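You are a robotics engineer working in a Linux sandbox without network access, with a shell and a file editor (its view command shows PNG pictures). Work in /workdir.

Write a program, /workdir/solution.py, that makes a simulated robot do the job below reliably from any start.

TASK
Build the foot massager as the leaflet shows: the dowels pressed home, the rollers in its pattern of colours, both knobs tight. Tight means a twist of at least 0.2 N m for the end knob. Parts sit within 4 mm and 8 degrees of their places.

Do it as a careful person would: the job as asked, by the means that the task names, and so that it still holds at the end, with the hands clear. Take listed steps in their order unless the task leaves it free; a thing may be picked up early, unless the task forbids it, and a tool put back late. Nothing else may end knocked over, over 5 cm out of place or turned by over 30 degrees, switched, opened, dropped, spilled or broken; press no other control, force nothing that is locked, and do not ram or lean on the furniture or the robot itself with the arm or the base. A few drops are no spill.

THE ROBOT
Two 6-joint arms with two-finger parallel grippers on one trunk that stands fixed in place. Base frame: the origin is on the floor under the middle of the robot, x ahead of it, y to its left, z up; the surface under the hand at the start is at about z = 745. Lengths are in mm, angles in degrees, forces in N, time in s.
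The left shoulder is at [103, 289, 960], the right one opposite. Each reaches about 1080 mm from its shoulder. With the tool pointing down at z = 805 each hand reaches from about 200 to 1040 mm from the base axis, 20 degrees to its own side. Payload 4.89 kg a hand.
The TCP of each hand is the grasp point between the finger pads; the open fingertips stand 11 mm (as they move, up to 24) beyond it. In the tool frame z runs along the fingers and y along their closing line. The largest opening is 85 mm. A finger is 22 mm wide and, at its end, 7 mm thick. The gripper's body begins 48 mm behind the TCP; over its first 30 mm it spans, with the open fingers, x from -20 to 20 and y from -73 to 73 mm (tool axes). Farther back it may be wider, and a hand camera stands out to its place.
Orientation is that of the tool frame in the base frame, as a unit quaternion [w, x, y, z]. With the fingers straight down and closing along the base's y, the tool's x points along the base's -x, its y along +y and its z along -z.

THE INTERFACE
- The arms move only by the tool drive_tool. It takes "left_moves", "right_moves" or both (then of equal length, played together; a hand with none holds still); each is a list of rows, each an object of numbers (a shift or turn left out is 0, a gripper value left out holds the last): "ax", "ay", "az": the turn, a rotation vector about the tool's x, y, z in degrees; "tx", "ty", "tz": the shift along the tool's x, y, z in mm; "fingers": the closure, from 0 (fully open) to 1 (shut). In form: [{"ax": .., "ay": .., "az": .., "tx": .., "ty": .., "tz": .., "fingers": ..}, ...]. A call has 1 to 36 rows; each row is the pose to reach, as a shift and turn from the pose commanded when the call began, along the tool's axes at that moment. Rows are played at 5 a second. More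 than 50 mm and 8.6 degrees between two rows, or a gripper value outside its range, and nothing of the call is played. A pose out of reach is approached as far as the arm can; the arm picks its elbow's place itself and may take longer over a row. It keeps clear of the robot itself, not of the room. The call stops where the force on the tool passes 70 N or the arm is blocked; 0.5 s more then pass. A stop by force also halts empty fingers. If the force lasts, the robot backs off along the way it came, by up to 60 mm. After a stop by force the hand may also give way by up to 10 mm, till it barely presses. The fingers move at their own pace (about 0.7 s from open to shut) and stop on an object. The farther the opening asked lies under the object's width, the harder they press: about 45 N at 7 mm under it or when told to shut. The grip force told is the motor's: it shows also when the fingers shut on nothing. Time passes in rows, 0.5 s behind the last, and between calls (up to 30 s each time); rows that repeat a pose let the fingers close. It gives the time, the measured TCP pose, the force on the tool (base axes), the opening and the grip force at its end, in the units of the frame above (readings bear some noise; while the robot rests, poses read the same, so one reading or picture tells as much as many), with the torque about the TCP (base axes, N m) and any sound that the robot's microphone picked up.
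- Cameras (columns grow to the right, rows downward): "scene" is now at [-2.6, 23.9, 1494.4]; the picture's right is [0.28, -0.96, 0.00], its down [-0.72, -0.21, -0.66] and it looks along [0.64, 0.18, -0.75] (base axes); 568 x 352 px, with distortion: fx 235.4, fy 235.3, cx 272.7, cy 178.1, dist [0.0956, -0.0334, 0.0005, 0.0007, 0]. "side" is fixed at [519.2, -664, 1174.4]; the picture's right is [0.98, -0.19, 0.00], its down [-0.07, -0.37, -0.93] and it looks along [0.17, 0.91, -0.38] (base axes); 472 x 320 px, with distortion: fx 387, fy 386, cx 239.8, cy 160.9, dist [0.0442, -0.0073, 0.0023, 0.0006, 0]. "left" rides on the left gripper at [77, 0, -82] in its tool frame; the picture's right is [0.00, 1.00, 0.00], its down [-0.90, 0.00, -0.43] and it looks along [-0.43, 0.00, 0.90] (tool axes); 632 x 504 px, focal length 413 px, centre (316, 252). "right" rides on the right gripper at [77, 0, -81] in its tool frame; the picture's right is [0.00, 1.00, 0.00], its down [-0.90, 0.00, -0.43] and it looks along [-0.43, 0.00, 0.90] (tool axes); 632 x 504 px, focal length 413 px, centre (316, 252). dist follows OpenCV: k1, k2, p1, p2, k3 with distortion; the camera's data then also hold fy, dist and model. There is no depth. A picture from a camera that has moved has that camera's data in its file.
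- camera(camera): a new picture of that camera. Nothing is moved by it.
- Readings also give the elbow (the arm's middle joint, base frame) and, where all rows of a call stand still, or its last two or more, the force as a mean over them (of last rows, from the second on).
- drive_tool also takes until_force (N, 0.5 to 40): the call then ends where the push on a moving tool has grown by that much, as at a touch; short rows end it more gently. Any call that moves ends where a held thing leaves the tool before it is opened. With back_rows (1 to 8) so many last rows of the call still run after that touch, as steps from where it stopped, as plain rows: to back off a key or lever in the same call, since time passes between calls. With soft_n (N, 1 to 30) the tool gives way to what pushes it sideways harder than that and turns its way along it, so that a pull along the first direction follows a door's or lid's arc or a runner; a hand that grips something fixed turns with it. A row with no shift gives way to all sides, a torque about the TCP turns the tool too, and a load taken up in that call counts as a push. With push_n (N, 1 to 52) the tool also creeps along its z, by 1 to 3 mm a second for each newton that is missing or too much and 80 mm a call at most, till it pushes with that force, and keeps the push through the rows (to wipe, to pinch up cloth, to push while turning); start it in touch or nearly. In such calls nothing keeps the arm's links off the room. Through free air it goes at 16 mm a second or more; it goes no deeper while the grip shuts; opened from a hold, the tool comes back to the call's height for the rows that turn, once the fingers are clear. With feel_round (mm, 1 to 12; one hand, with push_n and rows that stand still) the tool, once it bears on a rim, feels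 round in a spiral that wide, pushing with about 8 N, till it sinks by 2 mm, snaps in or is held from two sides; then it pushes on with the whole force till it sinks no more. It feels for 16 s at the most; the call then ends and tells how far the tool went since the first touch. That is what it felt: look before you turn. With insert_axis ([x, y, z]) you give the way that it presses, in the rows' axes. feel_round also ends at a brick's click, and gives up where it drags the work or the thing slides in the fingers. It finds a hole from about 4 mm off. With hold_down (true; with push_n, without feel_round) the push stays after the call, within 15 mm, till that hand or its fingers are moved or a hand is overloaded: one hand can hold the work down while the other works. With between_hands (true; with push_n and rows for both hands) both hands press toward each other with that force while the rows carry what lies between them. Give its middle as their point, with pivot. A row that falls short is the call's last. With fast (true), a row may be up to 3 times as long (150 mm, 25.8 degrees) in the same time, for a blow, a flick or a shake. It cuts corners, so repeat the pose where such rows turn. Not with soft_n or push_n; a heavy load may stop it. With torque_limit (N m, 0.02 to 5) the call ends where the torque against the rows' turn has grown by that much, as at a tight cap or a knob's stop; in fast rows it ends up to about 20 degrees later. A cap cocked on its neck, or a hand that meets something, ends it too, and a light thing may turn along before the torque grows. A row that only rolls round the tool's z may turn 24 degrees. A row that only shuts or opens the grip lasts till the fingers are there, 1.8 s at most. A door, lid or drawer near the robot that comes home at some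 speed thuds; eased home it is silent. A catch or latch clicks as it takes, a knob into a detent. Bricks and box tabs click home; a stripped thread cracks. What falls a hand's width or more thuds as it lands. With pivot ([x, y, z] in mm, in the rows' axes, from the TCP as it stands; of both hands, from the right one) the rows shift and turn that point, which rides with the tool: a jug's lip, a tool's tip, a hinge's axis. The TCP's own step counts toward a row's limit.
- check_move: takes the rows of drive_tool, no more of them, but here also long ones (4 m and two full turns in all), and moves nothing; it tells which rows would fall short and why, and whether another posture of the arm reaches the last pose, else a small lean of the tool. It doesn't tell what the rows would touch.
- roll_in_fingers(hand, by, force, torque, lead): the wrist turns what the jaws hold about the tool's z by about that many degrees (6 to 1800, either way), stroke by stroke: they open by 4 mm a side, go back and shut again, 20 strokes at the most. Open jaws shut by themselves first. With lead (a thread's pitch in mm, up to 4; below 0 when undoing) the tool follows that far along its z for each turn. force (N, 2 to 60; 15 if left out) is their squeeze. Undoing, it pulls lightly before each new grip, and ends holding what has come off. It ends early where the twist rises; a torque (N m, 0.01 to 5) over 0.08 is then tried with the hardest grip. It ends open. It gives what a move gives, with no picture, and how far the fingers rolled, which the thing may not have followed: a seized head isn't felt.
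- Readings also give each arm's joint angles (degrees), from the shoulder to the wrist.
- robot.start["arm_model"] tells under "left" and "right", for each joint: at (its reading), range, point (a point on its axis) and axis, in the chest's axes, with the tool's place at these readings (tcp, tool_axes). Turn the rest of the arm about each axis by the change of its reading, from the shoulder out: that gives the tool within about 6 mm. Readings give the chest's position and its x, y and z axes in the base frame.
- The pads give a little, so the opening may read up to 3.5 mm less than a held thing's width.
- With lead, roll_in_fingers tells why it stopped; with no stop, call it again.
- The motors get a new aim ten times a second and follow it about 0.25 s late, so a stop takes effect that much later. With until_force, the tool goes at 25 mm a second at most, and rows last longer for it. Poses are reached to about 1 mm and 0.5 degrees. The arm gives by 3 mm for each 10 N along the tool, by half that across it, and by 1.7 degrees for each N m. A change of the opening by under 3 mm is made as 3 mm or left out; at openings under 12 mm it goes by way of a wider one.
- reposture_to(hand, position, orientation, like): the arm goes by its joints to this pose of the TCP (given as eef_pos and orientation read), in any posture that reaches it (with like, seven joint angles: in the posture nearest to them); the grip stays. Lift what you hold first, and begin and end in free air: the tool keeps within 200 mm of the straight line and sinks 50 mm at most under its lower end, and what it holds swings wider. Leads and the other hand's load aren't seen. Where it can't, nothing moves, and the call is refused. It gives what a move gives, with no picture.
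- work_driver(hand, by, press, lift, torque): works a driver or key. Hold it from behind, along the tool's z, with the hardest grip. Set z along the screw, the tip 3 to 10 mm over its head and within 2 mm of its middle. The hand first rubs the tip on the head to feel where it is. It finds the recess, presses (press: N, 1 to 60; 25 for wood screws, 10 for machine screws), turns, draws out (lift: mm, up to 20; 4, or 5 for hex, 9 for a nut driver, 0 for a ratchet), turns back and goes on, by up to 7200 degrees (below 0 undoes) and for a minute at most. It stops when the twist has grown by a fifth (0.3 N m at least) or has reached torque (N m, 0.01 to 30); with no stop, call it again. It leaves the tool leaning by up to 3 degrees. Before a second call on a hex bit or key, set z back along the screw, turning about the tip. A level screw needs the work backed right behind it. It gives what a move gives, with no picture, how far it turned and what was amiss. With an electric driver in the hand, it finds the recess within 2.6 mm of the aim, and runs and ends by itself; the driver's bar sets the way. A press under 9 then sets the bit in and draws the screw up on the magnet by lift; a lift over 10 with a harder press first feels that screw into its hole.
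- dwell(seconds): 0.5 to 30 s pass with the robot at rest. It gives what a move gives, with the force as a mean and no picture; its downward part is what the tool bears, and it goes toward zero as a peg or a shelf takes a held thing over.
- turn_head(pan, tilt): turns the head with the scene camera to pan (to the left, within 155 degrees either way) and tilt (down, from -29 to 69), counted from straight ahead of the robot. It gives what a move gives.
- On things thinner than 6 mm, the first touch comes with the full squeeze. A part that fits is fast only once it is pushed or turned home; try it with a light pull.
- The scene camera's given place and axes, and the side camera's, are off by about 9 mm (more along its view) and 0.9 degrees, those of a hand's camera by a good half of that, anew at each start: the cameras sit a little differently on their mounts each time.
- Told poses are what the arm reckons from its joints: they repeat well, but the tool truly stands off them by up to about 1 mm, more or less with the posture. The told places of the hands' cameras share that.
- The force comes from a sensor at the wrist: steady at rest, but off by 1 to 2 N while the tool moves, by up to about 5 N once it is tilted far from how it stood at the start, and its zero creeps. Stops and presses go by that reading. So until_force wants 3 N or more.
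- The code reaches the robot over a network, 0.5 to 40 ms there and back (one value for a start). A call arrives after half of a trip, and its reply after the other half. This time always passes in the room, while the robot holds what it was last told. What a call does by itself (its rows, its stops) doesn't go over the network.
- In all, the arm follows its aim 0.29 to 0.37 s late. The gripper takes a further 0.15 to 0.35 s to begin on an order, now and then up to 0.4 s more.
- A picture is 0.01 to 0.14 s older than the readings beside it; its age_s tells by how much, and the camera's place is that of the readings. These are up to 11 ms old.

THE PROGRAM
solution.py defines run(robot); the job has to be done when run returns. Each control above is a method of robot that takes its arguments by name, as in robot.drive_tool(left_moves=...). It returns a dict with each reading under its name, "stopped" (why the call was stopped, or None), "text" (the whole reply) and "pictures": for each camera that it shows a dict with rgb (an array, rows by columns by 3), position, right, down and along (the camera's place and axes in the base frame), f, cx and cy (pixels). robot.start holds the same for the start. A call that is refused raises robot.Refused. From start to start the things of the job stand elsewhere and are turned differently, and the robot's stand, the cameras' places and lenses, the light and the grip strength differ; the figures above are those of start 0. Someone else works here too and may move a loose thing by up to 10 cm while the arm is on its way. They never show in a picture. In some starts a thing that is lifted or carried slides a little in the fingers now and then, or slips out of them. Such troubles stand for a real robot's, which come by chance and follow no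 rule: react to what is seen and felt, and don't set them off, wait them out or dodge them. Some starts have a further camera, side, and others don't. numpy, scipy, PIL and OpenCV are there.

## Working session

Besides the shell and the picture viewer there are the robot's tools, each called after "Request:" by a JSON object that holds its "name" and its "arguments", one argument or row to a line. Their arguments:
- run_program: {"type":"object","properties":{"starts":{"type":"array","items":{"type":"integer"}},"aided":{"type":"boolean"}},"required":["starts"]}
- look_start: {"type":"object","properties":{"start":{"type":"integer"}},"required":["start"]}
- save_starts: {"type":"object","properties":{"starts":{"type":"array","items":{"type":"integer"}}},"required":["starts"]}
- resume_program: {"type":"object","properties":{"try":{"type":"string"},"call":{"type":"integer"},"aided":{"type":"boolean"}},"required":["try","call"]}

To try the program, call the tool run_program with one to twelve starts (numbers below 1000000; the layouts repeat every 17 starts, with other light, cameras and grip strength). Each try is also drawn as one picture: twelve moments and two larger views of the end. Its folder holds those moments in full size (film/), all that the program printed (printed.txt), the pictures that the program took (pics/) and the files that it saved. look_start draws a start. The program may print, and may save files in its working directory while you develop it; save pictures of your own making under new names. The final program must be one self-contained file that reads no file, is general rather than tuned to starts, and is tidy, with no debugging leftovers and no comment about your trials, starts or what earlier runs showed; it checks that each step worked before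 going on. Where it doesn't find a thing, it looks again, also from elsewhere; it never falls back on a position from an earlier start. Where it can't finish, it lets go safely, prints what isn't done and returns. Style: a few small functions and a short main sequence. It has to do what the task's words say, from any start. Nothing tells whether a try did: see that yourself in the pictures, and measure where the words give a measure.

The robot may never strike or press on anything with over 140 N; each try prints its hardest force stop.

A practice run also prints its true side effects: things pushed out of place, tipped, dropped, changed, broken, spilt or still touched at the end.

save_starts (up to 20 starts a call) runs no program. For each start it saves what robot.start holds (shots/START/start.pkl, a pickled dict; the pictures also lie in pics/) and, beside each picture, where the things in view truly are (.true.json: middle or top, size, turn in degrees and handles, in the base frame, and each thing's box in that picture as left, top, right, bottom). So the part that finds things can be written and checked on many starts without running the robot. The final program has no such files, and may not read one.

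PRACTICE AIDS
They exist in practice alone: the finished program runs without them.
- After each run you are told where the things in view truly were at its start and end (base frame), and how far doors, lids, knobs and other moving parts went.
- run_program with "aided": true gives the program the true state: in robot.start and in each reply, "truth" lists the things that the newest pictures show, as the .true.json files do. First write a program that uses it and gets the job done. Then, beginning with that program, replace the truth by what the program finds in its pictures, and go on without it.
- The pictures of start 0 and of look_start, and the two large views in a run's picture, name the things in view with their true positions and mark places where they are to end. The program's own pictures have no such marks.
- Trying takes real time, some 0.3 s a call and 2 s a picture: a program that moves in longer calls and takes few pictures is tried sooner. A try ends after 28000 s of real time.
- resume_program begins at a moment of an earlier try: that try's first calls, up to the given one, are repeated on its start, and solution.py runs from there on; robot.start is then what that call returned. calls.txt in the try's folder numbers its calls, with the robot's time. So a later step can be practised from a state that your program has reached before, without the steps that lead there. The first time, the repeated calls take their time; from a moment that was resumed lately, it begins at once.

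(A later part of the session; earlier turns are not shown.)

```bash
cd /workdir && ls && for s in 231 233 235 238; do echo "== $s"; ls runs/056_start$s | head -20; tail -n 6 runs/056_start$s/log.txt | cut -c1-220; done; cat final.sh; cat chk.sh
```

```text
cal.pkl
cal1.py
cal2.py
chk.sh
common.py
cont.py
dev.py
devlog.py
drop.py
e1.py
e10.py
e11.py
e12.py
e13.py
e14.py
e15.py
e16.py
e17.py
e18.py
e19.py
e2.py
e3.py
e4.py
e5.py
e6.py
e7.py
e8.py
e9.py
ed.py
exp1.py
exp10.py
exp11.py
exp12.py
exp13.py
exp14.py
exp2.py
exp3.py
exp4.py
exp5.py
exp6.py
exp7.py
exp8.py
exp9.py
final.sh
grab.py
lib0.py
mk.sh
mkstate.py
o1.txt
o2.txt
pics
rp.py
runs
s1.txt
s2.txt
same.py
shots
solution.py
src
src_018
src_020
src_026
src_036
src_042
src_044
src_049
src_054
st.py
st100.py
st101.py
st102.py
st41.py
st44.py
st45.py
st48.py
start0
state.pkl
state_lit.py
stats.py
surv.py
t1.py
t10.py
t11.py
t12.py
t13.py
t13m.py
t14.py
t15.py
t16.py
t17.py
t18.py
t2.py
t20.py
t21.py
t22.py
t23.py
t24.py
t25.py
t26.py
t27.py
t28.py
t29.py
t3.py
t30.py
t31.py
t32.py
t33.py
t34.py
t35.py
t36.py
t37.py
t38.py
t39.py
t4.py
t40.py
t41.py
t42.py
t43.py
t44.py
t45.py
t46.py
t47.py
t48.py
t49.py
t5.py
t50.py
t51.py
t52.py
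t53.py
t54.py
t55.py
t56.py
t57.py
t58.py
t59.py
t6.py
t60.py
t61.py
t62.py
t63.py
t64.py
t65.py
t66.py
t67.py
t68.py
t69.py
t7.py
t70.py
t71.py
t72.py
t73.py
t74.py
t75.py
t76.py
t77.py
t78.py
t79.py
t8.py
t80.py
t81.py
t82.py
t83.py
t84.py
t85.py
t86.py
t87.py
t88.py
t89.py
t9.py
t90.py
t91.py
t92.py
t93.py
t94.py
t95.py
t96.py
t97.py
t98.py
tones.pkl
tri.py
v
vis.py
why.py
== 231
log.txt
pics
printed.txt
solution.py
  seen 0.77 [-1.06  0.54  0.  ]
  gap 37.5 [-0.6  0.3 -0.7  0.  -0.  -0. ]
  grip brown 0.81 [ 0.8 -0.  -1.5 -0.  -0.5  0. ]
  frame 0.8 [ 0.4  0.5 -0.9 -0.2] truth None
 put [-60.  -0.] at [729.86  88.15 850.16]
  try False [ 0.7  0.  -0.8 -0.  -0.1 -0. ] z 104.4 [-0.4  0.6  4.8]
== 233
log.txt
pics
printed.txt
solution.py
  seen 0.81 [0.74 0.23 0.  ]
  gap 38.5 [-0.2  0.2 -0.3 -0.  -0.   0.1]
  grip brown 0.57 [ 1.7 -0.  -2.8  0.   2.4  0. ]
  frame 0.69 [-0.7  0.2 -0.5 -0.1] truth None
 put [-49.  21.] at [721.76 103.29 851.4 ]
  try False [-0.4 -0.4 -2.4  0.1  0.2 -0.1] z 104.0 [-0.1  0.2  0.9]
== 235
log.txt
pics
printed.txt
solution.py
  seen 0.95 [0.1  0.51 0.  ]
  gap 38.7 [-0.3  0.3  0.1  0.3  0.  -0.2]
  grip ribbed 0.99 [ 1.   0.1 -1.3  0.   0.  -0. ]
  frame 0.84 [-0.5  0.5 -0.8 -0.6] truth None
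 put [-64.  -0.] at [688.2  184.58 830.08]
  try False [-0.1  0.4 -3.4  0.   0.4 -0.2] z 81.7 [0.1 0.3 0.1]
== 238
log.txt
pics
printed.txt
solution.py
  on 0.87 [ 0.27  0.28 -0.33]
STEP ribbed [81.  0. 16.] call 302 t 509.4
 cost 35.0
 pick ribbed 0 [553.49  95.67 745.  ] left [-15.  -0.]
  seen 0.99 [-0.14  0.06  0.  ]
  gap 37.5 [ 0.4 -0.4  0.1 -0.2 -0.3 -0.1]
#!/bin/sh
cd /workdir && cat src/*.py | grep -v '# DEV$' > solution.py && python3 -c "import ast;ast.parse(open('/workdir/solution.py').read())" && wc -l solution.py
#!/bin/sh
# chk.sh RUN: troubles in each try of a run
for d in /workdir/runs/$1_*; do echo "== $(basename $d): $(grep -c STEP $d/log.txt) steps"; grep -E "SETBACK|JAMMED|Error|thud|crack|blocked|leant|unseen" $d/log.txt | cut -c1-130; done
```

```bash
cd /workdir && for d in runs/056_*; do echo "$(basename $d) $(stat -c %y $d/log.txt | cut -c12-19) pics $(ls $d/pics | wc -l) $(du -sh $d | cut -f1) $(grep STEP $d/log.txt | tail -1)"; done; cat runs/056_start231/printed.txt; df -h /workdir | tail -1; cat devlog.py
```

```text
056_start228 05:02:46 pics 210 86M STEP knob [-81.   0. 154.] call 580 t 1125.7
056_start229 05:00:07 pics 210 86M STEP knob [-81.   0. 154.] call 585 t 1125.1
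056_start230 05:02:41 pics 180 71M STEP knob [-81.   0. 154.] call 539 t 992.7
056_start231 04:07:30 pics 108 26M STEP brown [-27.   0. 106.] call 281 t 496.0
056_start232 05:09:00 pics 208 100M STEP knob [-81.   0. 154.] call 579 t 1126.9
056_start233 04:18:58 pics 110 27M STEP brown [-27.   0. 106.] call 292 t 495.8
056_start234 05:04:41 pics 236 102M STEP knob [-81.   0. 154.] call 606 t 1134.8
056_start235 04:18:58 pics 114 25M STEP ribbed [81.  0. 16.] call 297 t 479.4
056_start236 04:58:42 pics 208 93M STEP knob [-81.   0. 154.] call 582 t 1084.6
056_start238 04:07:37 pics 112 28M STEP ribbed [81.  0. 16.] call 302 t 509.4
056_start239 05:02:39 pics 214 99M STEP knob [-81.   0. 154.] call 581 t 1074.6
056_start240 05:05:39 pics 210 81M STEP knob [-81.   0. 154.] call 559 t 1070.4
/dev/vda        252G   13G   70G  15% /


# ---- dev logging
import pickle, time, traceback
LOG = open('log.txt', 'w')
def say(*a): print(*a, file=LOG, flush=True)
np.set_printoptions(suppress=True, precision=2, linewidth=250)
def show(T): return np.r_[T[:3, 3], Rotation.from_matrix(T[:3, :3]).as_rotvec(degrees=True)].round(1)
def true_frame(T):
    for t in REC.truth or []:
        if 'frame' in t['name']: return np.r_[T[:2, 3] - t['centre'][:2], wrap(2 * (yaw_of(T) - t['yaw'])) / 2].round(1)
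class Recorder:
    def __init__(s, robot):
        s.r, s.start, s.Refused, s.calls, s.truth, s.t = robot, robot.start, robot.Refused, [], None, 0
    def __getattr__(s, name):
        def call(**kw):
            o = getattr(s.r, name)(**kw); rec = dict(o); s.t = o.get('t', s.t)
            if o.get('truth'): s.truth = o['truth']
            if o.get('pictures'):
                rec['pictures'] = {k: dict(p, rgb=cv2.imencode('.png', p['rgb'], [cv2.IMWRITE_PNG_COMPRESSION, 1])[1]) for k, p in o['pictures'].items()}
            s.calls.append((name, kw, rec))
            if o.get('heard') or (o.get('stopped') and 'as much as was asked' not in o['stopped']): say('   !', len(s.calls), round(s.t), name, o.get('heard'), (o.get('stopped') or '')[:120])
            for k in o:
                if 'leant' in k or 'out of reach' in k: say('   ! leant/reach', len(s.calls), k, str(o[k])[:100])
            return o
        return call
real_run = run
def run(robot):
    global REC
    REC = Recorder(robot)
    try: real_run(REC)
    except Exception: say(traceback.format_exc()); print('CRASH')
    finally: pickle.dump((robot.start, REC.calls), open('calls.pkl', 'wb'))
```

```bash
cd /workdir && cp solution.py /tmp/dev_solution.py && cat src/*.py | grep -v '# DEV$' > /tmp/final.py && sed -n 1,420p /tmp/final.py
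```

```text
"""Builds the foot massager: dowels, rollers in the leaflet's pattern, side rail, knobs.

Lengths are in mm, angles in degrees, forces in N. A pose is a 4 x 4 matrix; that of a part
has its origin in the middle of the underside, with z up.
"""
import math
from collections import namedtuple
from contextlib import suppress
from copy import copy
from itertools import islice, product

import cv2
import numpy as np
from scipy.optimize import least_squares
from scipy.spatial.transform import Rotation

UP = np.array([0., 0., 1.])
TABLE = 745.
DOWELS, RODS = (27, -27), (81, -81)                     # along the frame, left one first
BASE_TOP, SHOULDER, DOWEL_TOP, ROD_TOP = 16, 138, 150, 164      # above the table
TIP = 3.4                                               # the radius of a rod's threaded end
CLEAR, HIGH = TABLE + 240, TABLE + 335                  # the TCP passes over everything, also with a dowel
REACH = 807                                             # from a shoulder to the end of its forearm
STUDDED_LAYERS = [('brown', 'red'), ('red', 'brown')] * 2
RIBBED_LAYERS = [('ribbed', 'ribbed')] * 3


class Setback(Exception):
    """A step went wrong in a way that a fresh look and another attempt may put right."""


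# ---------------------------------------------------------------- geometry

def wrap(angle):
    return (angle + 180) % 360 - 180


def heading(angle):
    return np.array([math.cos(math.radians(angle)), math.sin(math.radians(angle)), 0.])


def azimuth(vector):
    return math.degrees(math.atan2(vector[1], vector[0]))


def pose(place=(0, 0, 0), turn=(0, 0, 0)):
    """The pose at a place, turned by a rotation vector."""
    matrix = np.eye(4)
    matrix[:3, :3], matrix[:3, 3] = cv2.Rodrigues(np.radians(np.array(turn, float)))[0], place
    return matrix


def change_of(matrix):
    """The shift and the rotation vector of a pose."""
    return np.r_[matrix[:3, 3], Rotation.from_matrix(matrix[:3, :3]).as_rotvec(degrees=True)]


def inverse(matrix):
    return np.linalg.inv(matrix)


def carry(matrix, points):
    return np.asarray(points) @ matrix[:3, :3].T + matrix[:3, 3]


def place_of(matrix):
    return matrix[:3, 3].copy()


def yaw_of(matrix):
    return azimuth(matrix[:3, 0])


def circle(radius, z, x=0):
    return np.array([radius * heading(a) + [x, 0, z] for a in range(0, 360, 10)])


def cylinder(radius, bottom, top, x=0):
    return np.vstack([circle(radius, bottom, x), circle(radius, top, x)])


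def slab(length, width, radius, z):
    corner = np.array([radius * heading(a) + [length / 2 - radius, width / 2 - radius, z] for a in (0, 30, 60, 90)])
    return np.vstack([corner * [i, j, 1] for i, j in product((1, -1), repeat=2)])


def box(*spans):
    return np.array(list(product(*spans)), float)


# ---------------------------------------------------------------- pictures

def told_pose(data):
    camera = pose(data['position'])
    camera[:3, :3] = np.column_stack([data['right'], data['down'], data['along']])
    return camera


class Picture:
    """A camera picture with its pose and its colours relative to the green table top."""

    def __init__(self, data, mount, tool=pose()):
        self.data, self.tool, self.pose = data, tool, tool @ mount
        self.rgb = cv2.GaussianBlur(data['rgb'].astype('f4'), (0, 0), .8)
        red, green, blue = cv2.split(cv2.GaussianBlur(self.rgb, (0, 0), .9) + 3)
        warm, cold = np.log(red / green), np.log(blue / green)
        lit, tint = green > np.percentile(green, 30), np.maximum(warm, cold)
        lit &= cold < np.median(cold[lit & (tint <= np.percentile(tint[lit], 8))]) + .15
        top = lit & (warm < np.percentile(warm[lit], 8) + .07)
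        self.warm, self.cold = warm - np.median(warm[top]), cold - np.median(cold[top])
        self.light = green / np.median(green[top])
        around = cv2.morphologyEx(np.minimum(self.light, 1), cv2.MORPH_CLOSE, np.ones((61, 61)))
        self.table = ((self.warm < .11) & (self.cold < .2) & (self.light > .5 * around)).astype('f4')
        self.shown = np.ones_like(self.table)

    def pixels(self, points):
        """Where points given in the camera's own frame appear."""
        ray = points[..., :2] / np.maximum(points[..., 2:], 1)
        if 'dist' in self.data:
            square = np.minimum((ray ** 2).sum(-1, keepdims=True), 2.2)
            ray = ray * (1 + self.data['dist'][0] * square + self.data['dist'][1] * square ** 2)
        return ray * self.data['f'] + [self.data['cx'] - .5, self.data['cy'] - .5]

    def project(self, points):
        return self.pixels(carry(inverse(self.pose), points))

    def at(self, layer, points):
        return sample(layer, self.project(points))

    def without(self, bodies):
        """The same picture, with what lies in line with some convex bodies marked as not shown."""
        masked = copy(self)
        masked.shown = self.shown.copy()
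        for body in bodies:
            cv2.fillConvexPoly(masked.shown, cv2.convexHull(self.project(body).clip(-9000, 9000).astype('i4')), 0)
        return masked


def sample(layer, pixels, how=cv2.INTER_LINEAR):
    return cv2.remap(layer, np.atleast_2d(pixels).reshape(-1, pixels.shape[-2], 2).astype('f4'), None, how)


# An outline is a convex body with the mix of red, green and blue that is greater inside than around it.
BRIGHT, HOLE, DARK, WARM, GREEN, ANY = (1, 0, 0), (-1, 0, 0), (0, -1, 0), (2, -2, 0), (-2, 2, 0), None
Edge = namedtuple('Edge', 'points normals pixels tried')


def trace(picture, in_camera, body, cue, reach):
    """Finds the edge of a body within some pixels of where it is expected."""
    corners = picture.pixels(carry(in_camera, body))
    ring = cv2.convexHull(corners.astype('f4'), returnPoints=False)[:, 0]
    ring = np.r_[ring, ring[0]]
    way = np.r_[0, np.cumsum(np.linalg.norm(np.diff(corners[ring], axis=0), axis=1))]
    stops = np.linspace(0, way[-1], int(np.clip(way[-1] / 2.5, 16, 240)), endpoint=False)
    side = np.searchsorted(way, stops, 'right') - 1
    share = ((stops - way[side]) / np.diff(way)[side])[:, None]
    points = body[ring[side]] * (1 - share) + body[ring[side + 1]] * share
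    normals = np.diff(corners[ring], axis=0)[side, ::-1] * [1, -1] / np.diff(way)[side, None]
    steps = np.arange(-reach - 1.5, reach + 1.6, .5)
    expected = picture.pixels(carry(in_camera, points))
    lines = expected[:, None] + normals[:, None] * steps[:, None]
    rgb = sample(picture.rgb, lines, cv2.INTER_CUBIC)
    fall = (rgb[:, :-4] - rgb[:, 4:]) / (rgb.mean((1, 2), keepdims=True) + 10)
    fall = fall @ cue if cue else np.linalg.norm(fall, axis=2) / 1.5
    low, mid, high = fall[:, :-2], fall[:, 1:-1], fall[:, 2:]
    peaks = mid * (mid > .08) * (mid >= low) * (mid >= high) * np.exp(-.5 * (steps[3:-3] / reach) ** 2)
    best = np.arange(len(stops)), peaks.argmax(1)
    offset = steps[3:-3][best[1]] + .25 * (low - high)[best] / np.minimum((low + high - 2 * mid)[best], -1e-6)
    shown = sample(picture.shown, lines, cv2.INTER_NEAREST).all(1)
    good = shown & (peaks[best] > 0)
    return Edge(points[good], normals[good], (expected + normals * offset[:, None])[good], shown.sum())


def fit(views, placing, spread, reaches):
    """Fits unknowns of the given spread, so that the outlines of each (picture, outlines) meet its edges.

    placing(unknowns) gives the pose of each view's outlines in its camera.
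    Returns the unknowns and, for each view and outline, how many edge points agree and how many were tried.
    """
    spread = np.array(spread, float)
    x = np.zeros(len(spread))

    def misses(x):
        return [[((picture.pixels(carry(placed, edge.points)) - edge.pixels) * edge.normals).sum(1) for edge in found]
                for (picture, _), placed, found in zip(views, placing(x * spread), edges)]

    def cost(x):
        miss = np.concatenate([part for view in misses(x) for part in view]) * 4 / reach
        return np.r_[np.sign(miss) * np.sqrt(np.log1p(miss ** 2)), 2 * x]

    for reach in reaches:
        edges = [[trace(picture, placed, body, cue, reach) for body, cue in outlines]
                 for (picture, outlines), placed in zip(views, placing(x * spread))]
        x = least_squares(cost, x, method='lm', xtol=1e-4, ftol=1e-4).x
    return x * spread, [np.array([[(abs(miss) < 1.3).sum(), edge.tried] for miss, edge in zip(*view)])
                        for view in zip(misses(x), edges)]


def share_of(found):
    return found[1]


def locate(views, guess, spread, reaches=(8, 4, 2)):
    """Refines a pose (spread: shift and turn in its own axes); also tells what share of its outlines is seen."""
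    if not views:
        return guess, 0
    free = np.flatnonzero(spread)
    cameras = [inverse(picture.pose) for picture, _ in views]

    def moved(x):
        change = np.zeros(6)
        change[free] = x
        return guess @ pose(change[:3], change[3:])

    x, counts = fit(views, lambda x: cameras @ moved(x), np.array(spread)[free], reaches)
    agreed, tried = np.vstack(counts).sum(0)
    return moved(x), agreed / max(tried, 30)


# ---------------------------------------------------------------- the parts

# A part is held at grip_height and grip_along from its middle, by the pads so far behind the fingertips.
# It can be held alike at every turn by its symmetry. Its outlines are those on the table, in the hand and on the frame.
Kind = namedtuple('Kind', 'length width height grip_height pad symmetry outlines in_hand on_frame grip_along',
                  defaults=[0])


def peg(radius, bottom, top, chamfer, x=0):
    return np.vstack([cylinder(radius, bottom + chamfer, top - chamfer, x), cylinder(radius - chamfer, bottom, top, x)])


def roller(height, radius):
    body = np.vstack([cylinder(18.3, 0, height), cylinder(radius, 3.6, height - 3.6)])
    bore, rim = (circle(6.5, height - 1.1), HOLE), (circle(18.3, height), ANY)
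    return Kind(39, 39, height, height - 10, 10, 15, [(body, WARM), bore], [(body, ANY), bore], [rim])


def plank(*holes):
    """The frame's base or the rail, with holes given as (radius, places)."""
    top = slab(226, 54, 20, 16)
    whole = np.vstack([top, top - 16 * UP]), WARM
    rims = [circle(radius, 16, x) for radius, places in holes for x in places]
    dark, green = ([(rim, cue) for rim in rims] for cue in (HOLE, GREEN))
    return Kind(226, 54, 16, 13, 10, 180, [(top, BRIGHT)] + dark, [whole] + green, [whole] + dark)


KNOB = np.vstack([cylinder(14.3, 0, 19), circle(12.5, 21), circle(5, 23)])
KINDS = {
    'frame': plank((6.2, DOWELS)), 'rail': plank((6.8, DOWELS), (4.8, RODS)),
    'stand': Kind(100, 50, 27, 0, 0, 180, [(slab(100, 50, 5, 27), BRIGHT)], [], []),
    'dowel': Kind(12, 12, 143, 127, 16, 15, *([(peg(6, bottom, 143, 2), ANY)] for bottom in (22, 0, 8))),
    'knob': Kind(28, 28, 22, 15, 10, 15, *([(KNOB, cue)] for cue in (DARK, ANY, ANY))),
    'ribbed': roller(40, 20.2), 'red': roller(30, 19.5), 'brown': roller(30, 19.5),
}
COLOURS = {**dict.fromkeys(KINDS, 'wood'), 'red': 'red', 'brown': 'brown', 'knob': 'black'}
CELL = 2.5


def toppled(kind, quarters):
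    """The pose of a round part that has fallen over by quarter turns, its top toward x."""
    upright = KINDS[kind]
    middle = (upright.width if quarters == 1 else upright.height) / 2
    return pose(UP * middle, (0, 90 * quarters, 0)) @ pose(-UP * upright.height / 2)


def fallen_kind(kind, quarters):
    """A round part as it lies on its side (one quarter turn) or stands on its head (two)."""
    _, width, height = KINDS[kind][:3]
    body = {'knob': KNOB, 'dowel': peg(6, 0, height, 2)}.get(kind, roller(height, width / 2).outlines[0][0])
    outlines = [[(carry(toppled(kind, quarters), body), DARK if kind == 'knob' else WARM)]] * 3
    if quarters == 2:
        return Kind(width, width, height, height / 2, 7, 15, *outlines)
    return Kind(height, width, width, width / 2, 7, 360 if kind == 'knob' else 180, *outlines, 52 * (kind == 'dowel'))


class Part:
    """A part at a pose; fallen counts the quarter turns by which it is not upright."""

    def __init__(self, kind, where, fallen=0):
        self.kind, self.pose, self.fallen, self.leans, self.share = kind, where, fallen, False, 0
        vars(self).update((fallen_kind(kind, fallen) if fallen else KINDS[kind])._asdict())
        self.oblong, self.span, self.turn = self.length != self.width, self.width, 0

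    @property
    def place(self):
        return place_of(self.pose)

    def regarded(self, turn, along=0):
        """The same part with its axes turned, to be held along those. Held askew, it spans more than its width."""
        other, change = copy(self), pose(turn=UP * turn)
        other.pose = self.pose @ change
        other.outlines = [(carry(inverse(change), body), cue) for body, cue in self.outlines]
        other.span = abs(heading(turn)[:2]) @ (self.width, self.length)
        other.width = min(self.width, self.length) if turn % 90 else other.span
        other.turn, other.grip_along = 90 * round(turn / 90), along
        return other

    def holds(self):
        """The ways to hold a part just for moving it: also off its middle and, if it lies, by its ends or askew."""
        turns = range(0, self.symmetry, 15) if self.fallen == 1 and self.kind != 'dowel' else [0]
        alongs = self.length * np.array([0, .3, -.3, .44, -.44] if self.oblong else [0, .15, -.15])
        return [self.regarded(turn, along) for turn in turns for along in ([0] if turn % 90 else alongs)]

    def body(self, margin):
        if not self.oblong:
            return cylinder(self.width / 2 + margin, -margin, self.height + margin)
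        return np.vstack([slab(self.length + 2 * margin, self.width + 2 * margin, 10, z) for z in (0, self.height)])

    def spine(self):
        """Points along the middle of the underside."""
        half = max(self.length - self.width, 0) / 2
        return np.outer(np.linspace(-half, half, 1 + int(half / 10)), (1, 0, 0))

    def posts(self):
        """The part as upright cylinders: x, y, radius, top."""
        radius = self.width / 2 + 3 * self.oblong
        return [[x, y, radius, z + self.height] for x, y, z in carry(self.pose, self.spine())]

    def apart(self, other):
        return np.linalg.norm(self.place - other.place)

    def distance_to(self, points):
        """How far points lie outside the part's ground."""
        return outside(carry(inverse(self.pose), points[..., :3]), self.length, self.width)

    def contains(self, point):
        return self.distance_to(point) < 0 and point[2] < self.place[2] + self.height - 5

    def covered_by(self, posts):
        """What share of the part's ground is taken by posts that stand 10 mm apart."""
        return 100 * (self.distance_to(posts) < 0).sum() / (self.length * self.width)

    def colour(self, pictures):
        """The colour of the part's top. A sheen pales it, so the warmest view decides on red."""
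        ring = carry(self.pose, circle(min(12, .3 * self.width), self.height))
        tones = np.median([[picture.at(layer, ring) for layer in (picture.warm, picture.cold, picture.light)]
                           for picture in pictures], axis=(2, 3))
        warm, cold, light = np.median(tones, 0)
        if tones[:, 0].max() > .7:
            return 'red' if cold > -.2 else 'other'
        if light - 3 * cold > 1.07 and .2 < warm < .48 and cold < -.05:
            return 'wood'
        return 'other' if abs(cold) > .27 or light > .9 else 'brown' if warm > .29 else 'black'

    def wrong_way_up(self, pictures, where):
        """A knob's outline is much the same either way up, but only its underside has a hole."""
        if self.kind != 'knob' or self.fallen == 1 or not pictures:
            return False
        circles = [carry(where, circle(radius, self.height)) for radius in (2, 9)]
        middle, ring = np.median([[picture.at(picture.light, points) for picture in pictures] for points in circles],
                                 axis=(2, 3))
        return np.median(middle - .6 * ring) * (1 if self.fallen else -1) > 0

    def confirmed(self, pictures, reaches=(8, 4, 2)):
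        """Sets the pose right by the part's edges in pictures, if enough of them are there."""
        spread = (5, 5, 0, 0, 0, self.oblong * (15 if self.fallen else 3))
        found, self.share = locate([(picture, self.outlines) for picture in pictures], self.pose, spread, reaches)
        self.share *= not self.wrong_way_up(pictures, found)
        if self.share > .52:
            self.pose = found
        return bool(self.share > .52)

    def leaning(self, pictures):
        """The same part, fitted with its height and lean free. Its pose stays level; its outlines take the lean."""
        other, middle = copy(self), UP * self.height / 2
        outlines = [(body - middle, ANY if self.place[2] > TABLE + 8 else cue) for body, cue in self.outlines]
        spread = 5, 5, 4, 12 * (not self.fallen), 12, 15 * self.oblong
        views = [(picture, outlines) for picture in pictures]
        found, other.share = locate(views, self.pose @ pose(middle), spread, (12, 8, 8, 4, 2))
        other.share *= not self.wrong_way_up(pictures, found @ pose(-middle))
        lowest = max(TABLE, carry(found, outlines[0][0])[:, 2].min() - self.height * (self.kind == 'rail'))
        other.pose = pose([*found[:2, 3], lowest], UP * yaw_of(found))
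        other.leans = found[2, 2] < math.cos(math.radians(4))
        other.outlines = [(carry(inverse(other.pose) @ found, body), cue) for body, cue in outlines]
        return other


def ways_to_rest(kind, where):
    """How a round part may have come to rest at a place."""
    if kind == 'dowel':
        return [Part(kind, where @ pose(turn=UP * yaw), 1) for yaw in range(0, 180, 15)]
    lying = [Part(kind, where @ pose(turn=UP * yaw), 1) for yaw in range(0, fallen_kind(kind, 1).symmetry, 30)]
    return [Part(kind, where)] + lying + [Part(kind, where, 2)] * (kind == 'knob')


def grid(table, depths, alongs, z=0):
    return carry(table, np.stack(np.meshgrid(depths, alongs, [z], indexing='ij'), -1)[:, :, 0])


def find_table(pictures, guess, turns, reach):
    """The pose of the table's front left corner near a guess, and what length of the front edge is seen.

    x runs to the back, y to the left, where the wall is.
    """
    depths, alongs = np.arange(-reach, reach, 5.), np.arange(-1200, reach + 100, 5.)
    layers = [(picture, np.dstack([picture.shown, picture.table, np.log(np.minimum(picture.light, 1))]))
              for picture in pictures]

    def top_views(level, depths):
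        return np.moveaxis([picture.at(layer, grid(level, depths, alongs)) for picture, layer in layers], -1, 0)

    def front(turn):
        """The longest straight step from dark to table top at that turn: its length, the turn and its depth."""
        shown, green, light = top_views(guess @ pose(turn=UP * turn), depths)
        shown = (shown[:, 3:] > .99) & (shown[:, :-3] > .99)
        step = np.clip(2 * (light[:, 3:] - light[:, :-3]), -1, 1) * green[:, 3:] * shown
        lengths = 5 * (step.sum(0) / np.maximum(shown.sum(0), 1)).sum(1)
        return lengths.max(), turn, depths[lengths.argmax()] + 7.5

    length, turn, depth = max(map(front, turns))
    level = guess @ pose(turn=UP * turn)
    shown, green, _ = top_views(level, depth + np.arange(15, 400, 5.))
    green = (shown * green).max(0).mean(0)
    drop = green[:-3] - green[3:] + np.convolve(green, np.r_[-np.ones(20), np.ones(20)] / 20, 'same')[2:-1]
    return level @ pose((depth, alongs[(drop * (alongs[:-3] > -reach)).argmax()] + 7.5, 0)), length


def wooden_things(picture, table):
    """How far along the table each spot lies that shows wood."""
    alongs = np.arange(-1800, 0, 5.)
```

```bash
cd /workdir && sed -n 420,900p /tmp/final.py
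```

```text
    alongs = np.arange(-1800, 0, 5.)
    points = grid(table, np.arange(20, 420, 5.), alongs, 16)
    return alongs[np.nonzero((picture.at(picture.warm, points) > .3) & (picture.at(picture.cold, points) < -.1))[1]]


def outside(points, length, width):
    """How far points lie outside a disc or a rounded oblong."""
    radius = width / 2 if length == width else min(width / 2, 14)
    beyond = abs(points[..., :2]) - [length / 2 - radius, width / 2 - radius]
    return np.linalg.norm(np.maximum(beyond, 0), axis=-1) - radius


def footprint(length, width, yaw):
    """A map template that rewards something solid of that size with bare table around it."""
    steps = np.arange(-(size := int(length / 2 / CELL) + 6), size + 1) * CELL
    gap = outside(grid(pose(turn=-UP * yaw), steps, steps), length, width)
    inside, around = (gap < -2) & (gap > -12), (gap > 3) & (gap < 10)
    return (inside / inside.sum() - around / around.sum()).astype('f4')


class Survey:
    """A top view of the table, made from several pictures."""

    def __init__(self, pictures, table, middle):
        self.pictures, self.yaw = pictures, yaw_of(table)
        self.points = grid(table, np.arange(0, 560, CELL), np.arange(middle - 620, min(middle + 620, 0), CELL))
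        self.seen = np.any([picture.at(picture.shown, self.points) > .99 for picture in pictures], 0)

    def solid(self, height):
        """The cells where no picture shows bare table, neither at its level nor through that height."""
        bare = [picture.at(picture.table * picture.shown, self.points + UP * z) > .5
                for picture in self.pictures for z in (0, height)]
        return self.seen & ~np.any(bare, 0)

    def candidates(self, kind, known, least=.55, fallen=0):
        """Parts of a kind where its footprint fits the map, clear of known parts, the best fit first."""
        length, width, height = (fallen_kind(kind, fallen) if fallen else KINDS[kind])[:3]
        solid, yaws = self.solid(height - 3).astype('f4'), range(0, 180, 3) if length > width else [0]
        scores = np.array([cv2.filter2D(solid, -1, footprint(length, width, yaw), borderType=cv2.BORDER_CONSTANT)
                           for yaw in yaws])
        for part in known:
            scores[:, part.distance_to(self.points) < width / 2 - 4] = 0
        while scores.max() > least:
            turn, row, column = np.unravel_index(scores.argmax(), scores.shape)
            part = Part(kind, pose(self.points[row, column], UP * (self.yaw + yaws[turn])), fallen)
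            scores[:, part.distance_to(self.points) < width / 2 - 4] = 0
            if self.showing(part):
                yield part

    def showing(self, part):
        top = carry(part.pose, circle(10, part.height))
        return [picture for picture in self.pictures if picture.at(picture.shown, top).mean() > .7]

    def loose_parts(self, planks):
        """The stand with its dowels, the rollers and the knobs."""
        parts = []
        for stand in self.candidates('stand', planks):
            if stand.colour(self.showing(stand)) == 'wood' and stand.confirmed(self.showing(stand)):
                dowels = [Part('dowel', stand.pose @ pose((x, 0, 4))) for x in (-27, 27)]
                parts = [stand] + [dowel for dowel in dowels if dowel.confirmed(self.showing(stand))]
                break
        for kinds in ('red', 'brown', 'ribbed'), ('knob',):
            for found in self.candidates(kinds[0], planks + parts):
                kind = {COLOURS[kind]: kind for kind in kinds}.get(found.colour(self.showing(found)))
                if kind and (part := self.as_it_lies(kind, found.pose)):
                    parts.append(part)
        return parts

    def as_it_lies(self, kind, where):
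        """A round part at about a place, upright or fallen over, whichever fits the pictures best; or None."""
        upright, *fallen = ways_to_rest(kind, where)
        pictures = self.showing(upright)
        parts = [upright] * upright.confirmed(pictures)
        if upright.share < .8:
            parts += [part for part in fallen
                      if part.confirmed(pictures, (8, 4, 2, 2)) and part.share > upright.share + .08]
        parts = [part for part in parts if kind != 'knob' or part.share > .62]
        return max(parts, key=lambda part: part.share, default=None)

    def strays(self, kind, known, fixtures):
        """A keener search for a missing part, which may lie against or on something else. Gives one at the most."""
        found = list(islice(self.candidates(kind, known, .3, int(kind == 'dowel')), 15))
        places = [part.pose for part in found if not part.oblong]
        places += [plank.pose @ pose(point + (0, y, plank.height)) for plank in known if kind != 'rail'
                   if plank.kind in ('frame', 'rail', 'stand') for point in plank.spine() for y in (-18, 0, 18)]
        guesses = [part for part in found if part.oblong]
        guesses += [part for place in places for part in ways_to_rest(kind, place)]
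        parts = [guess.leaning(pictures) for guess in guesses
                 if (pictures := self.showing(guess)) and guess.colour(pictures) == COLOURS[kind]]
        parts = [part for part in parts
                 if part.covered_by(fixtures) < .45 and not any(other.contains(part.place) for other in known)]
        parts.sort(key=lambda part: -part.share)
        return [part for part in parts[:1] if part.share > .55]

    def strangers(self, parts):
        """Whatever else stands on the table, as upright cylinders. Broad things are leaflets, which lean back."""
        solid = self.solid(13)
        broad = cv2.dilate(cv2.erode((solid | ~self.seen).astype('u1'), np.ones((30, 30))), np.ones((34, 34)))
        slope = np.minimum(8 + 1.8 * CELL * cv2.distanceTransform(broad, cv2.DIST_L2, 3), 280)
        tops = TABLE + np.where(cv2.dilate(broad, np.ones((9, 9))), slope, np.where(self.solid(45), 125, 40))
        solid &= np.all([part.distance_to(self.points) > 16 for part in parts], 0)
        solid = cv2.morphologyEx(solid.astype('u1'), cv2.MORPH_OPEN, np.ones((5, 5)))
        posts = np.dstack([self.points[..., :2], np.full(tops.shape, 5.), tops])
        return posts[::4, ::4][solid[::4, ::4] > 0]


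def open_fingers(steady, mount):
    """A hand's picture as taken from a mount, with the outlines of the open finger pads."""
    knuckles = [box((-15, 15), (side * inner, side * 80), (front, -60))
                for side in (1, -1) for inner, front in ((38, -22), (54, 2))]
    tip = [(sign * (8 + 2.8 * math.cos(a)), 8 + 2.8 * math.sin(a)) for a in np.linspace(0, 1.57, 5) for sign in (1, -1)]
    pads = [(np.array([[x, side * y, z] for x, z in tip + [(10.8, -26), (-10.8, -26)] for y in (42.75, 49.3)]), DARK)
            for side in (1, -1)]
    steady.pose = mount
    return steady.without(knuckles), pads


def by_fingers(steady, mount):
    """Shifts a camera's mount to where it sees the finger pads; also tells how many of their edge points agree."""
    shift, counts = fit([open_fingers(steady, mount)], lambda x: [inverse(mount @ pose(x))], (6, 6, 10), (30, 15, 6, 3))
    return mount @ pose(shift), counts[0][:, 0].min()


def remount(pictures, mount):
    for picture in pictures:
        picture.pose = picture.tool @ mount
    return mount


def calibrate(pictures, mount, table, middle):
    """How a hand camera truly sits on its tool, from the planks' edges and those of its own open fingers."""
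    blend = np.percentile([picture.data['rgb'] for picture in pictures], 70, axis=0)
    steady = Picture(dict(pictures[0].data, rgb=blend), mount)
    guesses = box((-8, 0, 8), (-8, 0, 8), (-14, 0, 14))
    mount = remount(pictures, max((by_fingers(steady, mount @ pose(guess)) for guess in guesses), key=share_of)[0])
    chart = Survey(pictures, table, middle)
    planks = [plank for plank in chart.candidates('frame', [], .5) if plank.colour(chart.showing(plank)) == 'wood'][:2]
    sights = [(picture, n) for picture in pictures for n, plank in enumerate(planks)
              if picture.at(picture.shown, carry(plank.pose, plank.outlines[0][0])).mean() > .45]
    if len(sights) < 2:
        raise Setback('a hand camera saw too little to be calibrated')
    in_tool = np.array([inverse(picture.tool) @ planks[n].pose for picture, n in sights])

    def placing(x):
        shifts = np.array([pose((dx, dy, x[6]), UP * yaw) for dx, dy, yaw in x[7:].reshape(-1, 3)])
        return inverse(mount @ pose(x[:3], x[3:6])) @ np.r_[[pose()], in_tool @ shifts[[n for _, n in sights]]]

    views = [open_fingers(steady, mount)] + [(picture, planks[n].outlines) for picture, n in sights]
    x, counts = fit(views, placing, [3, 3, 3, .8, .8, .8, 1] + [10, 10, 2] * len(planks), (16, 12, 6, 3, 2))
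    agreed, tried = np.sum([count.sum(0) for count in counts], 0)
    if agreed < .75 * tried:
        raise Setback('a hand camera could not be calibrated')
    return remount(pictures, mount @ pose(x[:3], x[3:6]))
# ---------------------------------------------------------------- the arms

def tool_pose(place, yaw, tilt):
    """Fingers down, the camera behind them as seen along yaw; a tilt below 0 points them ahead."""
    return pose(place, UP * yaw) @ pose(turn=(0, 180 + tilt, 0))


def yaw_and_tilt(tool):
    yaw = azimuth(tool[:3, 1]) - 90
    return yaw, -math.degrees(math.asin(np.clip(tool[:3, 2] @ heading(yaw), -1, 1)))


def raised(matrix, by):
    return pose(UP * by) @ matrix


def fingertip(gap):
    """How far the fingertips stand beyond the TCP."""
    return np.interp(gap, (12, 40, 68, 85), (24, 22.5, 17, 11))


def grip_on(part, tilt):
    """The pose of an upright part in a tool that holds it with that tilt."""
    angle = math.radians(tilt)
    height = max(part.grip_height, 2.5 + part.pad * math.cos(angle) + 11 * abs(math.sin(angle)))
    return inverse(tool_pose((part.grip_along, 0, height), 0, tilt) @ pose(UP * (part.pad - fingertip(part.width))))


def viewpoint(point, yaw, tilt, height):
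    """The tool pose at a height from which the camera sees a point well clear of the fingers."""
    tool = tool_pose(UP * height, yaw, tilt)
    camera, ray = carry(tool, (77, 0, -82)), tool[:3, :3] @ (-.233, 0, .972)
    return pose(point - camera - ray * (point[2] - camera[2]) / ray[2]) @ tool


def hand_spheres(gap):
    """The gripper, its camera and the wrist as spheres in the tool frame: x, y, z, radius."""
    tip, half = fingertip(gap), gap / 2
    finger = [(half + 4.5, tip - 5, 5), (half + 7, tip - 16, 7), (half + 7, tip - 28, 7),
              (half + 13, tip - 38, 10), (half + 21, tip - 49, 12)]
    return np.array([(x * (12 - radius / 2), side * y, z, radius) for y, z, radius in finger
                     for x in (-.65, .65) for side in (1, -1)]
                    + [(0, y, -68, 21) for y in (-42, -21, 0, 21, 42)] + [(0, y, -88, 21) for y in (-50, 50)]
                    + [(-40, y, z, 18) for y in (-15, 15) for z in (-98, -112)] + [(55, 0, -110, 18), (81, 0, -100, 26)]
                    + [(0, 0, -108, 32), (0, 0, -135, 40), (0, 0, -180, 45), (0, 0, -242, 62)])


class Arm:
    """One arm with its hand camera and the part that it holds; grip is that part's pose in the tool."""

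    def __init__(self, robot, side, table):
        self.robot, self.side, self.sign, self.table = robot, side, 1 if side == 'left' else -1, table
        self.base = np.add(robot.start['arm_model'][side]['point'][0], robot.start['chest position'])
        self.held = self.grip = self.first_grip = self.tilt = None
        self.heard = ''
        self.read(robot.start)
        self.told_mount = inverse(self.tool) @ told_pose(robot.start['pictures'][side])
        self.mount, self.mount_error = self.told_mount, 8

    def read(self, reply):
        self.tool = pose(reply[self.side + '_eef_pos'])
        self.tool[:3, :3] = Rotation.from_quat(np.roll(reply[self.side + '_orientation'], -1)).as_matrix()
        self.gap = reply[self.side + '_finger_gap']
        self.force, self.moment = np.array(reply[self.side + '_force']), np.array(reply[self.side + '_moment'])
        self.stopped = reply.get('stopped') or next((key for key in reply if 'leant on' in key), None)
        self.heard += str(reply.get('heard') or '')

    def posture(self, tools):
        """For tool poses: three points along the wrist's housing, how far the arm stretches, and the wrist's roll."""
        along, wrist = tools[..., :3, 2], tools[..., :3, 3] - 242 * tools[..., :3, 2] - self.base
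        swing = np.arctan2(wrist[..., 1], wrist[..., 0]) + self.sign * np.arcsin(
            134 / np.maximum(np.hypot(wrist[..., 0], wrist[..., 1]), 134))
        across = np.stack([-np.sin(swing), np.cos(swing), 0 * swing], -1)
        link = np.cross(along, across)
        link /= np.linalg.norm(link, axis=-1, keepdims=True)
        housing = np.stack([wrist - 100 * link + self.sign * aside * across for aside in (134, 67, 0)], -2)
        roll = np.degrees(np.arctan2((link * tools[..., :3, 1]).sum(-1), -(link * tools[..., :3, 0]).sum(-1)))
        return self.base + housing, np.linalg.norm(housing[..., 0, :], axis=-1), roll

    def bulk(self, tools, spheres):
        """For tool poses: the centres and radii of the hand's and the wrist's spheres, and their room to the wall."""
        hand = spheres[:, :3] @ tools[:, :3, :3].swapaxes(1, 2) + tools[:, None, :3, 3]
        centres, radii = np.concatenate([hand, self.posture(tools)[0]], 1), np.r_[spheres[:, 3], 70, 60, 68]
        return centres, radii, (-carry(inverse(self.table), centres)[..., 1] - radii).min(1)

    def within_reach(self, tool):
        """A pose, drawn toward the shoulder if the arm is too short for it."""
        while self.posture(tool)[1] > REACH + 2:
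            tool = pose(-heading(azimuth(place_of(tool) - self.base))) @ tool
        return tool

    def path(self, goal, step):
        """Poses on the straight way to a goal, turning the way that the wrist allows and swerving from the wall."""
        start, end = place_of(self.tool), place_of(goal)
        (yaw, tilt), (end_yaw, end_tilt) = yaw_and_tilt(self.tool), yaw_and_tilt(goal)
        housing, _, roll = self.posture(np.array([self.tool, goal]))
        turn = roll[0] - roll[1] + wrap(azimuth(housing[1, 0] - self.base) - azimuth(housing[0, 0] - self.base))
        turn += wrap(end_yaw - yaw - turn)
        rows = math.ceil(max(np.linalg.norm(end - start) / step, math.hypot(turn, end_tilt - tilt) / 7.5, 1))
        poses = np.array([tool_pose(start + (end - start) * t, yaw + turn * t, tilt + (end_tilt - tilt) * t)
                          for t in np.linspace(0, 1, 3 * rows + 1)])
        swerve = 0
        for _ in range(3):
            room = self.bulk(poses, self.spheres())[2]
            lacking = np.maximum(min(room[0], room[-1], 5) - room, 0)
            poses[:, :3, 3] -= np.outer(lacking, self.table[:3, 1])
            swerve += lacking.max()
        return [*map(self.within_reach, poses[3:-1:3] if swerve < 3 else poses[1:-1]), goal]

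    def drive(self, rows, **options):
        self.read(self.robot.drive_tool(**{self.side + '_moves': rows}, **options))

    def move(self, goal, gap=None, step=40, **options):
        """Goes straight to a pose; high up, nearly will do. With until_force, it tells whether it touched something."""
        for leeway in 4, 4, 4, 40 if goal[2, 3] > TABLE + 300 else 4:
            poses = self.path(goal, step)
            rows = [dict(zip(('tx', 'ty', 'tz', 'ax', 'ay', 'az'), change_of(shift).tolist()))
                    for shift in inverse(self.tool) @ poses[:35]]
            if gap is not None:
                rows[0]['fingers'] = 1 - gap / 85
            self.drive(rows + rows[-1:], **options)
            self.check_hold()
            arrived = len(poses) == len(rows) and np.linalg.norm(place_of(self.tool) - place_of(goal)) < leeway
            if 'until_force' in options and len(poses) == len(rows):
                return bool(self.stopped) or not arrived
            if arrived:
                return False
            if self.stopped:
                break
        raise Setback(f'the {self.side} arm did not get where it should: {self.stopped or "it fell short"}')

    def rise(self, height):
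        if self.tool[2, 3] < height - 3:
            self.move(self.within_reach(raised(self.tool, height - self.tool[2, 3])))

    def safe_height(self):
        """The TCP height at which the hand and its load pass over everything on the table."""
        return HIGH if self.held and self.held.kind == 'dowel' else CLEAR

    def travel(self, goal, gap=None):
        """Goes up, across and down to a pose."""
        self.rise(self.safe_height())
        self.move(self.within_reach(raised(goal, max(0, self.safe_height() - goal[2, 3]))), gap)
        if goal[2, 3] < self.safe_height():
            self.move(self.within_reach(goal))

    def open(self, gap, lift=0):
        self.held = None
        self.drive([{'fingers': 1 - gap / 85}, {'tz': -lift}])

    def shut(self):
        self.drive([{'fingers': 1.}] * 2)

    def check_hold(self):
        if self.held and self.gap < self.held.width - 6:
            kind, self.held = self.held.kind, None
            raise Setback(f'a {kind} part slipped out of the fingers')

    def load(self):
        """The pose of the held part."""
        return self.tool @ self.grip

    def spheres(self):
        """The hand and what it holds, as spheres in the tool frame."""
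        if not self.held:
            return hand_spheres(85)
        load = [[*point, self.held.width / 2] for point in carry(self.grip, self.held.spine())]
        return np.vstack([hand_spheres(self.gap), load])

    def bring(self, goal, **options):
        """Moves the held part to a pose."""
        return self.move(goal @ inverse(self.grip), **options)

    def line_up(self, goal):
        """Brings the held part to a pose, then corrects what the arm missed."""
        for _ in range(4):
            self.bring(goal)
            if abs(carry(self.load() - goal, self.held.spine()))[:, :2].max() < .4:
                break

    def look(self):
        """A picture by the hand's camera, without the fingers and what they hold."""
        data = self.robot.camera(camera=self.side)['pictures'][self.side]
        tip, half, margin = fingertip(self.gap), self.gap / 2, self.mount_error
        fingers = [box((-11 - margin, 11 + margin), (side * (half - margin), side * (half + width + margin)),
                       (tip - back + margin, tip - 60))
                   for side in (1, -1) for width, back in ((8, 0), (14, 6), (34, 33), (45, 55))]
        picture = Picture(data, self.mount, self.tool).without(carry(self.tool, body) for body in fingers)
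        if self.held:
            self.measure_grip(picture)
            return picture.without([carry(self.load(), self.held.body(2))])
        return picture

    def measure_grip(self, picture):
        """Finds how the held part sits in the fingers. Of a dowel, a picture tells only how it has swung."""
        middle = pose(UP * self.held.grip_height)
        views = [(picture, [(body - place_of(middle), cue) for body, cue in self.held.in_hand])]
        dowel = self.held.kind == 'dowel'
        spread = (0, 1, 0, .3, 3, 0) if dowel else (3, 1, 3, .3, 3, .3)
        guesses = [(0, (8, 4, 3))] + [(slid, (20, 10, 5, 3)) for slid in ([0] if dowel else [0, 7, 14, 21])]
        found, share = max((locate(views, raised(self.load() @ middle, -slid), spread, reaches)
                            for slid, reaches in guesses), key=share_of)
        if share > .5:
            self.grip = inverse(self.tool) @ found @ inverse(middle)
# ---------------------------------------------------------------- the workplace

Choice = namedtuple('Choice', 'cost tool')
TILTS = (0, -7, 7, -14, 14, -21, 21, -28, 28, -35, 35)


def cost_of(choice):
    return choice[0]


def cheapest(choices):
    return min(choices, key=cost_of, default=Choice(np.inf, None))


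class Bench:
    """The table, the loose parts on it, and the massager as far as it is built."""

    def __init__(self, robot):
        self.robot = robot
        self.working = self.middle = self.frame = self.strangers = self.sought = None
        self.parts, self.fitted, self.surveys, self.holds_tried = [], [], 0, []
        self.fixtures = np.zeros((0, 4))                # the strangers that were there from the beginning
        self.table = pose()
        self.arms = [Arm(robot, side, self.table) for side in ('left', 'right')]

    # What is where.

    def on_frame(self, part):
        """A fitted part, whose pose is kept relative to the frame, where it now is."""
        return Part(part.kind, self.frame.pose @ part.pose)

    def others(self, part):
        return [other for other in self.parts if not part or other.apart(part) > 12]

    def posts(self, ignoring=None):
        """All that stands on the table, as upright cylinders: x, y, radius, top."""
        things = self.others(ignoring) + [self.on_frame(part) for part in self.fitted]
        posts = [post for part in things + [self.frame] for post in part.posts()]
        rods = [[*carry(self.frame.pose, (x, 0, 0))[:2], 6, TABLE + ROD_TOP] for x in RODS]
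        return np.vstack([posts, rods, self.strangers])

    def seen_from_above(self, picture, frame, fitted, height):
        """A picture without what the pegs and the fitted parts hide of the frame at some height."""
        bodies = [cylinder(8, 0, ROD_TOP, x) for x in RODS] + [carry(part.pose, part.body(2)) for part in fitted]
        return picture.without(carry(frame, body.clip((-np.inf, -np.inf, height)))
                               for body in bodies if body[:, 2].max() > height + 5)

    def fit_frame(self, pictures, guess, fitted, pegs=DOWELS + RODS, reaches=(12, 6, 3, 2)):
        """The frame's pose by its base and by what is uppermost on some pegs, and the share of these that is seen."""
        outlines, uppermost = {BASE_TOP: list(KINDS['frame'].outlines), ROD_TOP: []}, {}
        for x in pegs:
            stack = [part for part in fitted if part.kind == 'rail' or part.place[0] == x]
            covers = [part for part in stack if part.kind not in ('dowel', 'knob')][-1:]
            covered = max([BASE_TOP] + [part.place[2] + part.height for part in covers])
            uppermost.update(dict.fromkeys(covers, covered))
            rod = [(6, covered, SHOULDER), (TIP, max(covered, SHOULDER), ROD_TOP)]
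            bare = rod if x in RODS else [(6, covered, DOWEL_TOP)] * bool(stack)
            outlines[ROD_TOP] += [(peg(radius, bottom - 1, top, radius / 4, x), ANY)
                                  for radius, bottom, top in bare if top - bottom > 20]
            if x in DOWELS and stack and covered < DOWEL_TOP:
                outlines[ROD_TOP].append((circle(4, DOWEL_TOP, x), BRIGHT))
        for part, height in uppermost.items():
            outlines.setdefault(height, []).extend((carry(part.pose, body), cue) for body, cue in part.on_frame)
        views = [(self.seen_from_above(picture, guess, fitted, height), outlines[height])
                 for picture in pictures for height in outlines if outlines[height]]
        return locate(views, pose([*guess[:2, 3], TABLE], UP * yaw_of(guess)), (5, 5, .7, 0, 0, 3), reaches)

    def measure_frame(self, pictures, added=(), pegs=DOWELS + RODS):
        """Sets the frame's pose right, if it is seen about where it was."""
        fitted = self.fitted + list(added)
        found, share = self.fit_frame(pictures, self.frame.pose, fitted, pegs)
        if share < .6:
            roughly, _ = self.fit_frame(pictures, self.frame.pose, fitted, pegs, (36, 24, 12, 6))
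            found, share = max((found, share), self.fit_frame(pictures, roughly, fitted, pegs), key=share_of)
        if share > .46:
            self.frame.pose = found
        return share > .46

    def costs(self, arm, tools, spheres, posts=np.zeros((0, 4)), reach=REACH):
        """How awkward each tool pose is when come at from above; infinite out of reach or in collision."""
        tools = np.array(tools)
        housing, stretch, roll = arm.posture(tools)
        centres, radii, wall = arm.bulk(tools, spheres)
        distance = np.linalg.norm(posts[:, :2] - tools[:, :2, 3].mean(0), axis=1)
        posts = posts[distance < np.where(posts[:, 3] > TABLE + 100, 380, 220)]
        aside = np.linalg.norm(centres[:, :, None, :2] - posts[:, :2], axis=-1) - posts[:, 2]
        apart = np.hypot(np.maximum(aside, 0), np.maximum(centres[..., 2:] - posts[:, 3], 0)) - radii[:, None]
        room = np.minimum(wall, apart.min((1, 2), initial=99))
        from_other_arm = np.linalg.norm(housing - arm.base * (1, -1, 1), axis=-1).min(1)
        possible = (room > 1) & (stretch < reach) & (stretch > 260) & (abs(roll) < 165) & (from_other_arm > 380)
        cost = 2 * np.maximum(12 - room, 0) + .3 * np.maximum(stretch - 770, 0) + .02 * abs(roll)
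        return np.where(possible, cost, np.inf)

    def best_pose(self, arm, part, tilt, where, posts, slant):
        """The best way to hold a part at a pose with that tilt. With slant, the way down need not be plumb."""
        yaws = yaw_of(where) + np.arange(0, 360, part.symmetry)
        tools = np.array([pose(place_of(where), UP * yaw) for yaw in yaws]) @ inverse(grip_on(part, tilt))
        above = [raised(tool, CLEAR - tool[2, 3]) for tool in tools]
        spheres = hand_spheres(part.span + 14)
        cost = self.costs(arm, tools, spheres, posts) + self.costs(arm, above, spheres, reach=REACH + 35 * slant)
        return Choice(cost.min() + abs(tilt) / 2, tools[cost.argmin()])

    # Looking.

    def get_bearings(self):
        """Finds the table and how far along it the kit lies. The head looks round until both are plainly seen."""
        pan, tilt = self.robot.start['head pan, tilt']
        for turn in 0, 25, -25, 50, -50:
            self.robot.turn_head(pan=pan + turn, tilt=tilt)
            scene = Picture(data := self.robot.camera(camera='scene')['pictures']['scene'], told_pose(data))
            corner, edge_seen = find_table([scene], pose(UP * TABLE), np.arange(-80, 80, 2), 1200)
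            self.table[:] = corner @ pose((0, -25, 0))
            wood = wooden_things(scene, self.table)
            if edge_seen > 500 and len(wood) > 400:
                self.middle = np.median(wood)
                return
        raise Setback('the table with the kit was not seen')

    def use(self, arm):
        """Gets the other arm out of the way."""
        for idle in self.arms:
            if idle is not arm and self.working in (idle, None):
                self.park(idle)
        self.working = arm
```

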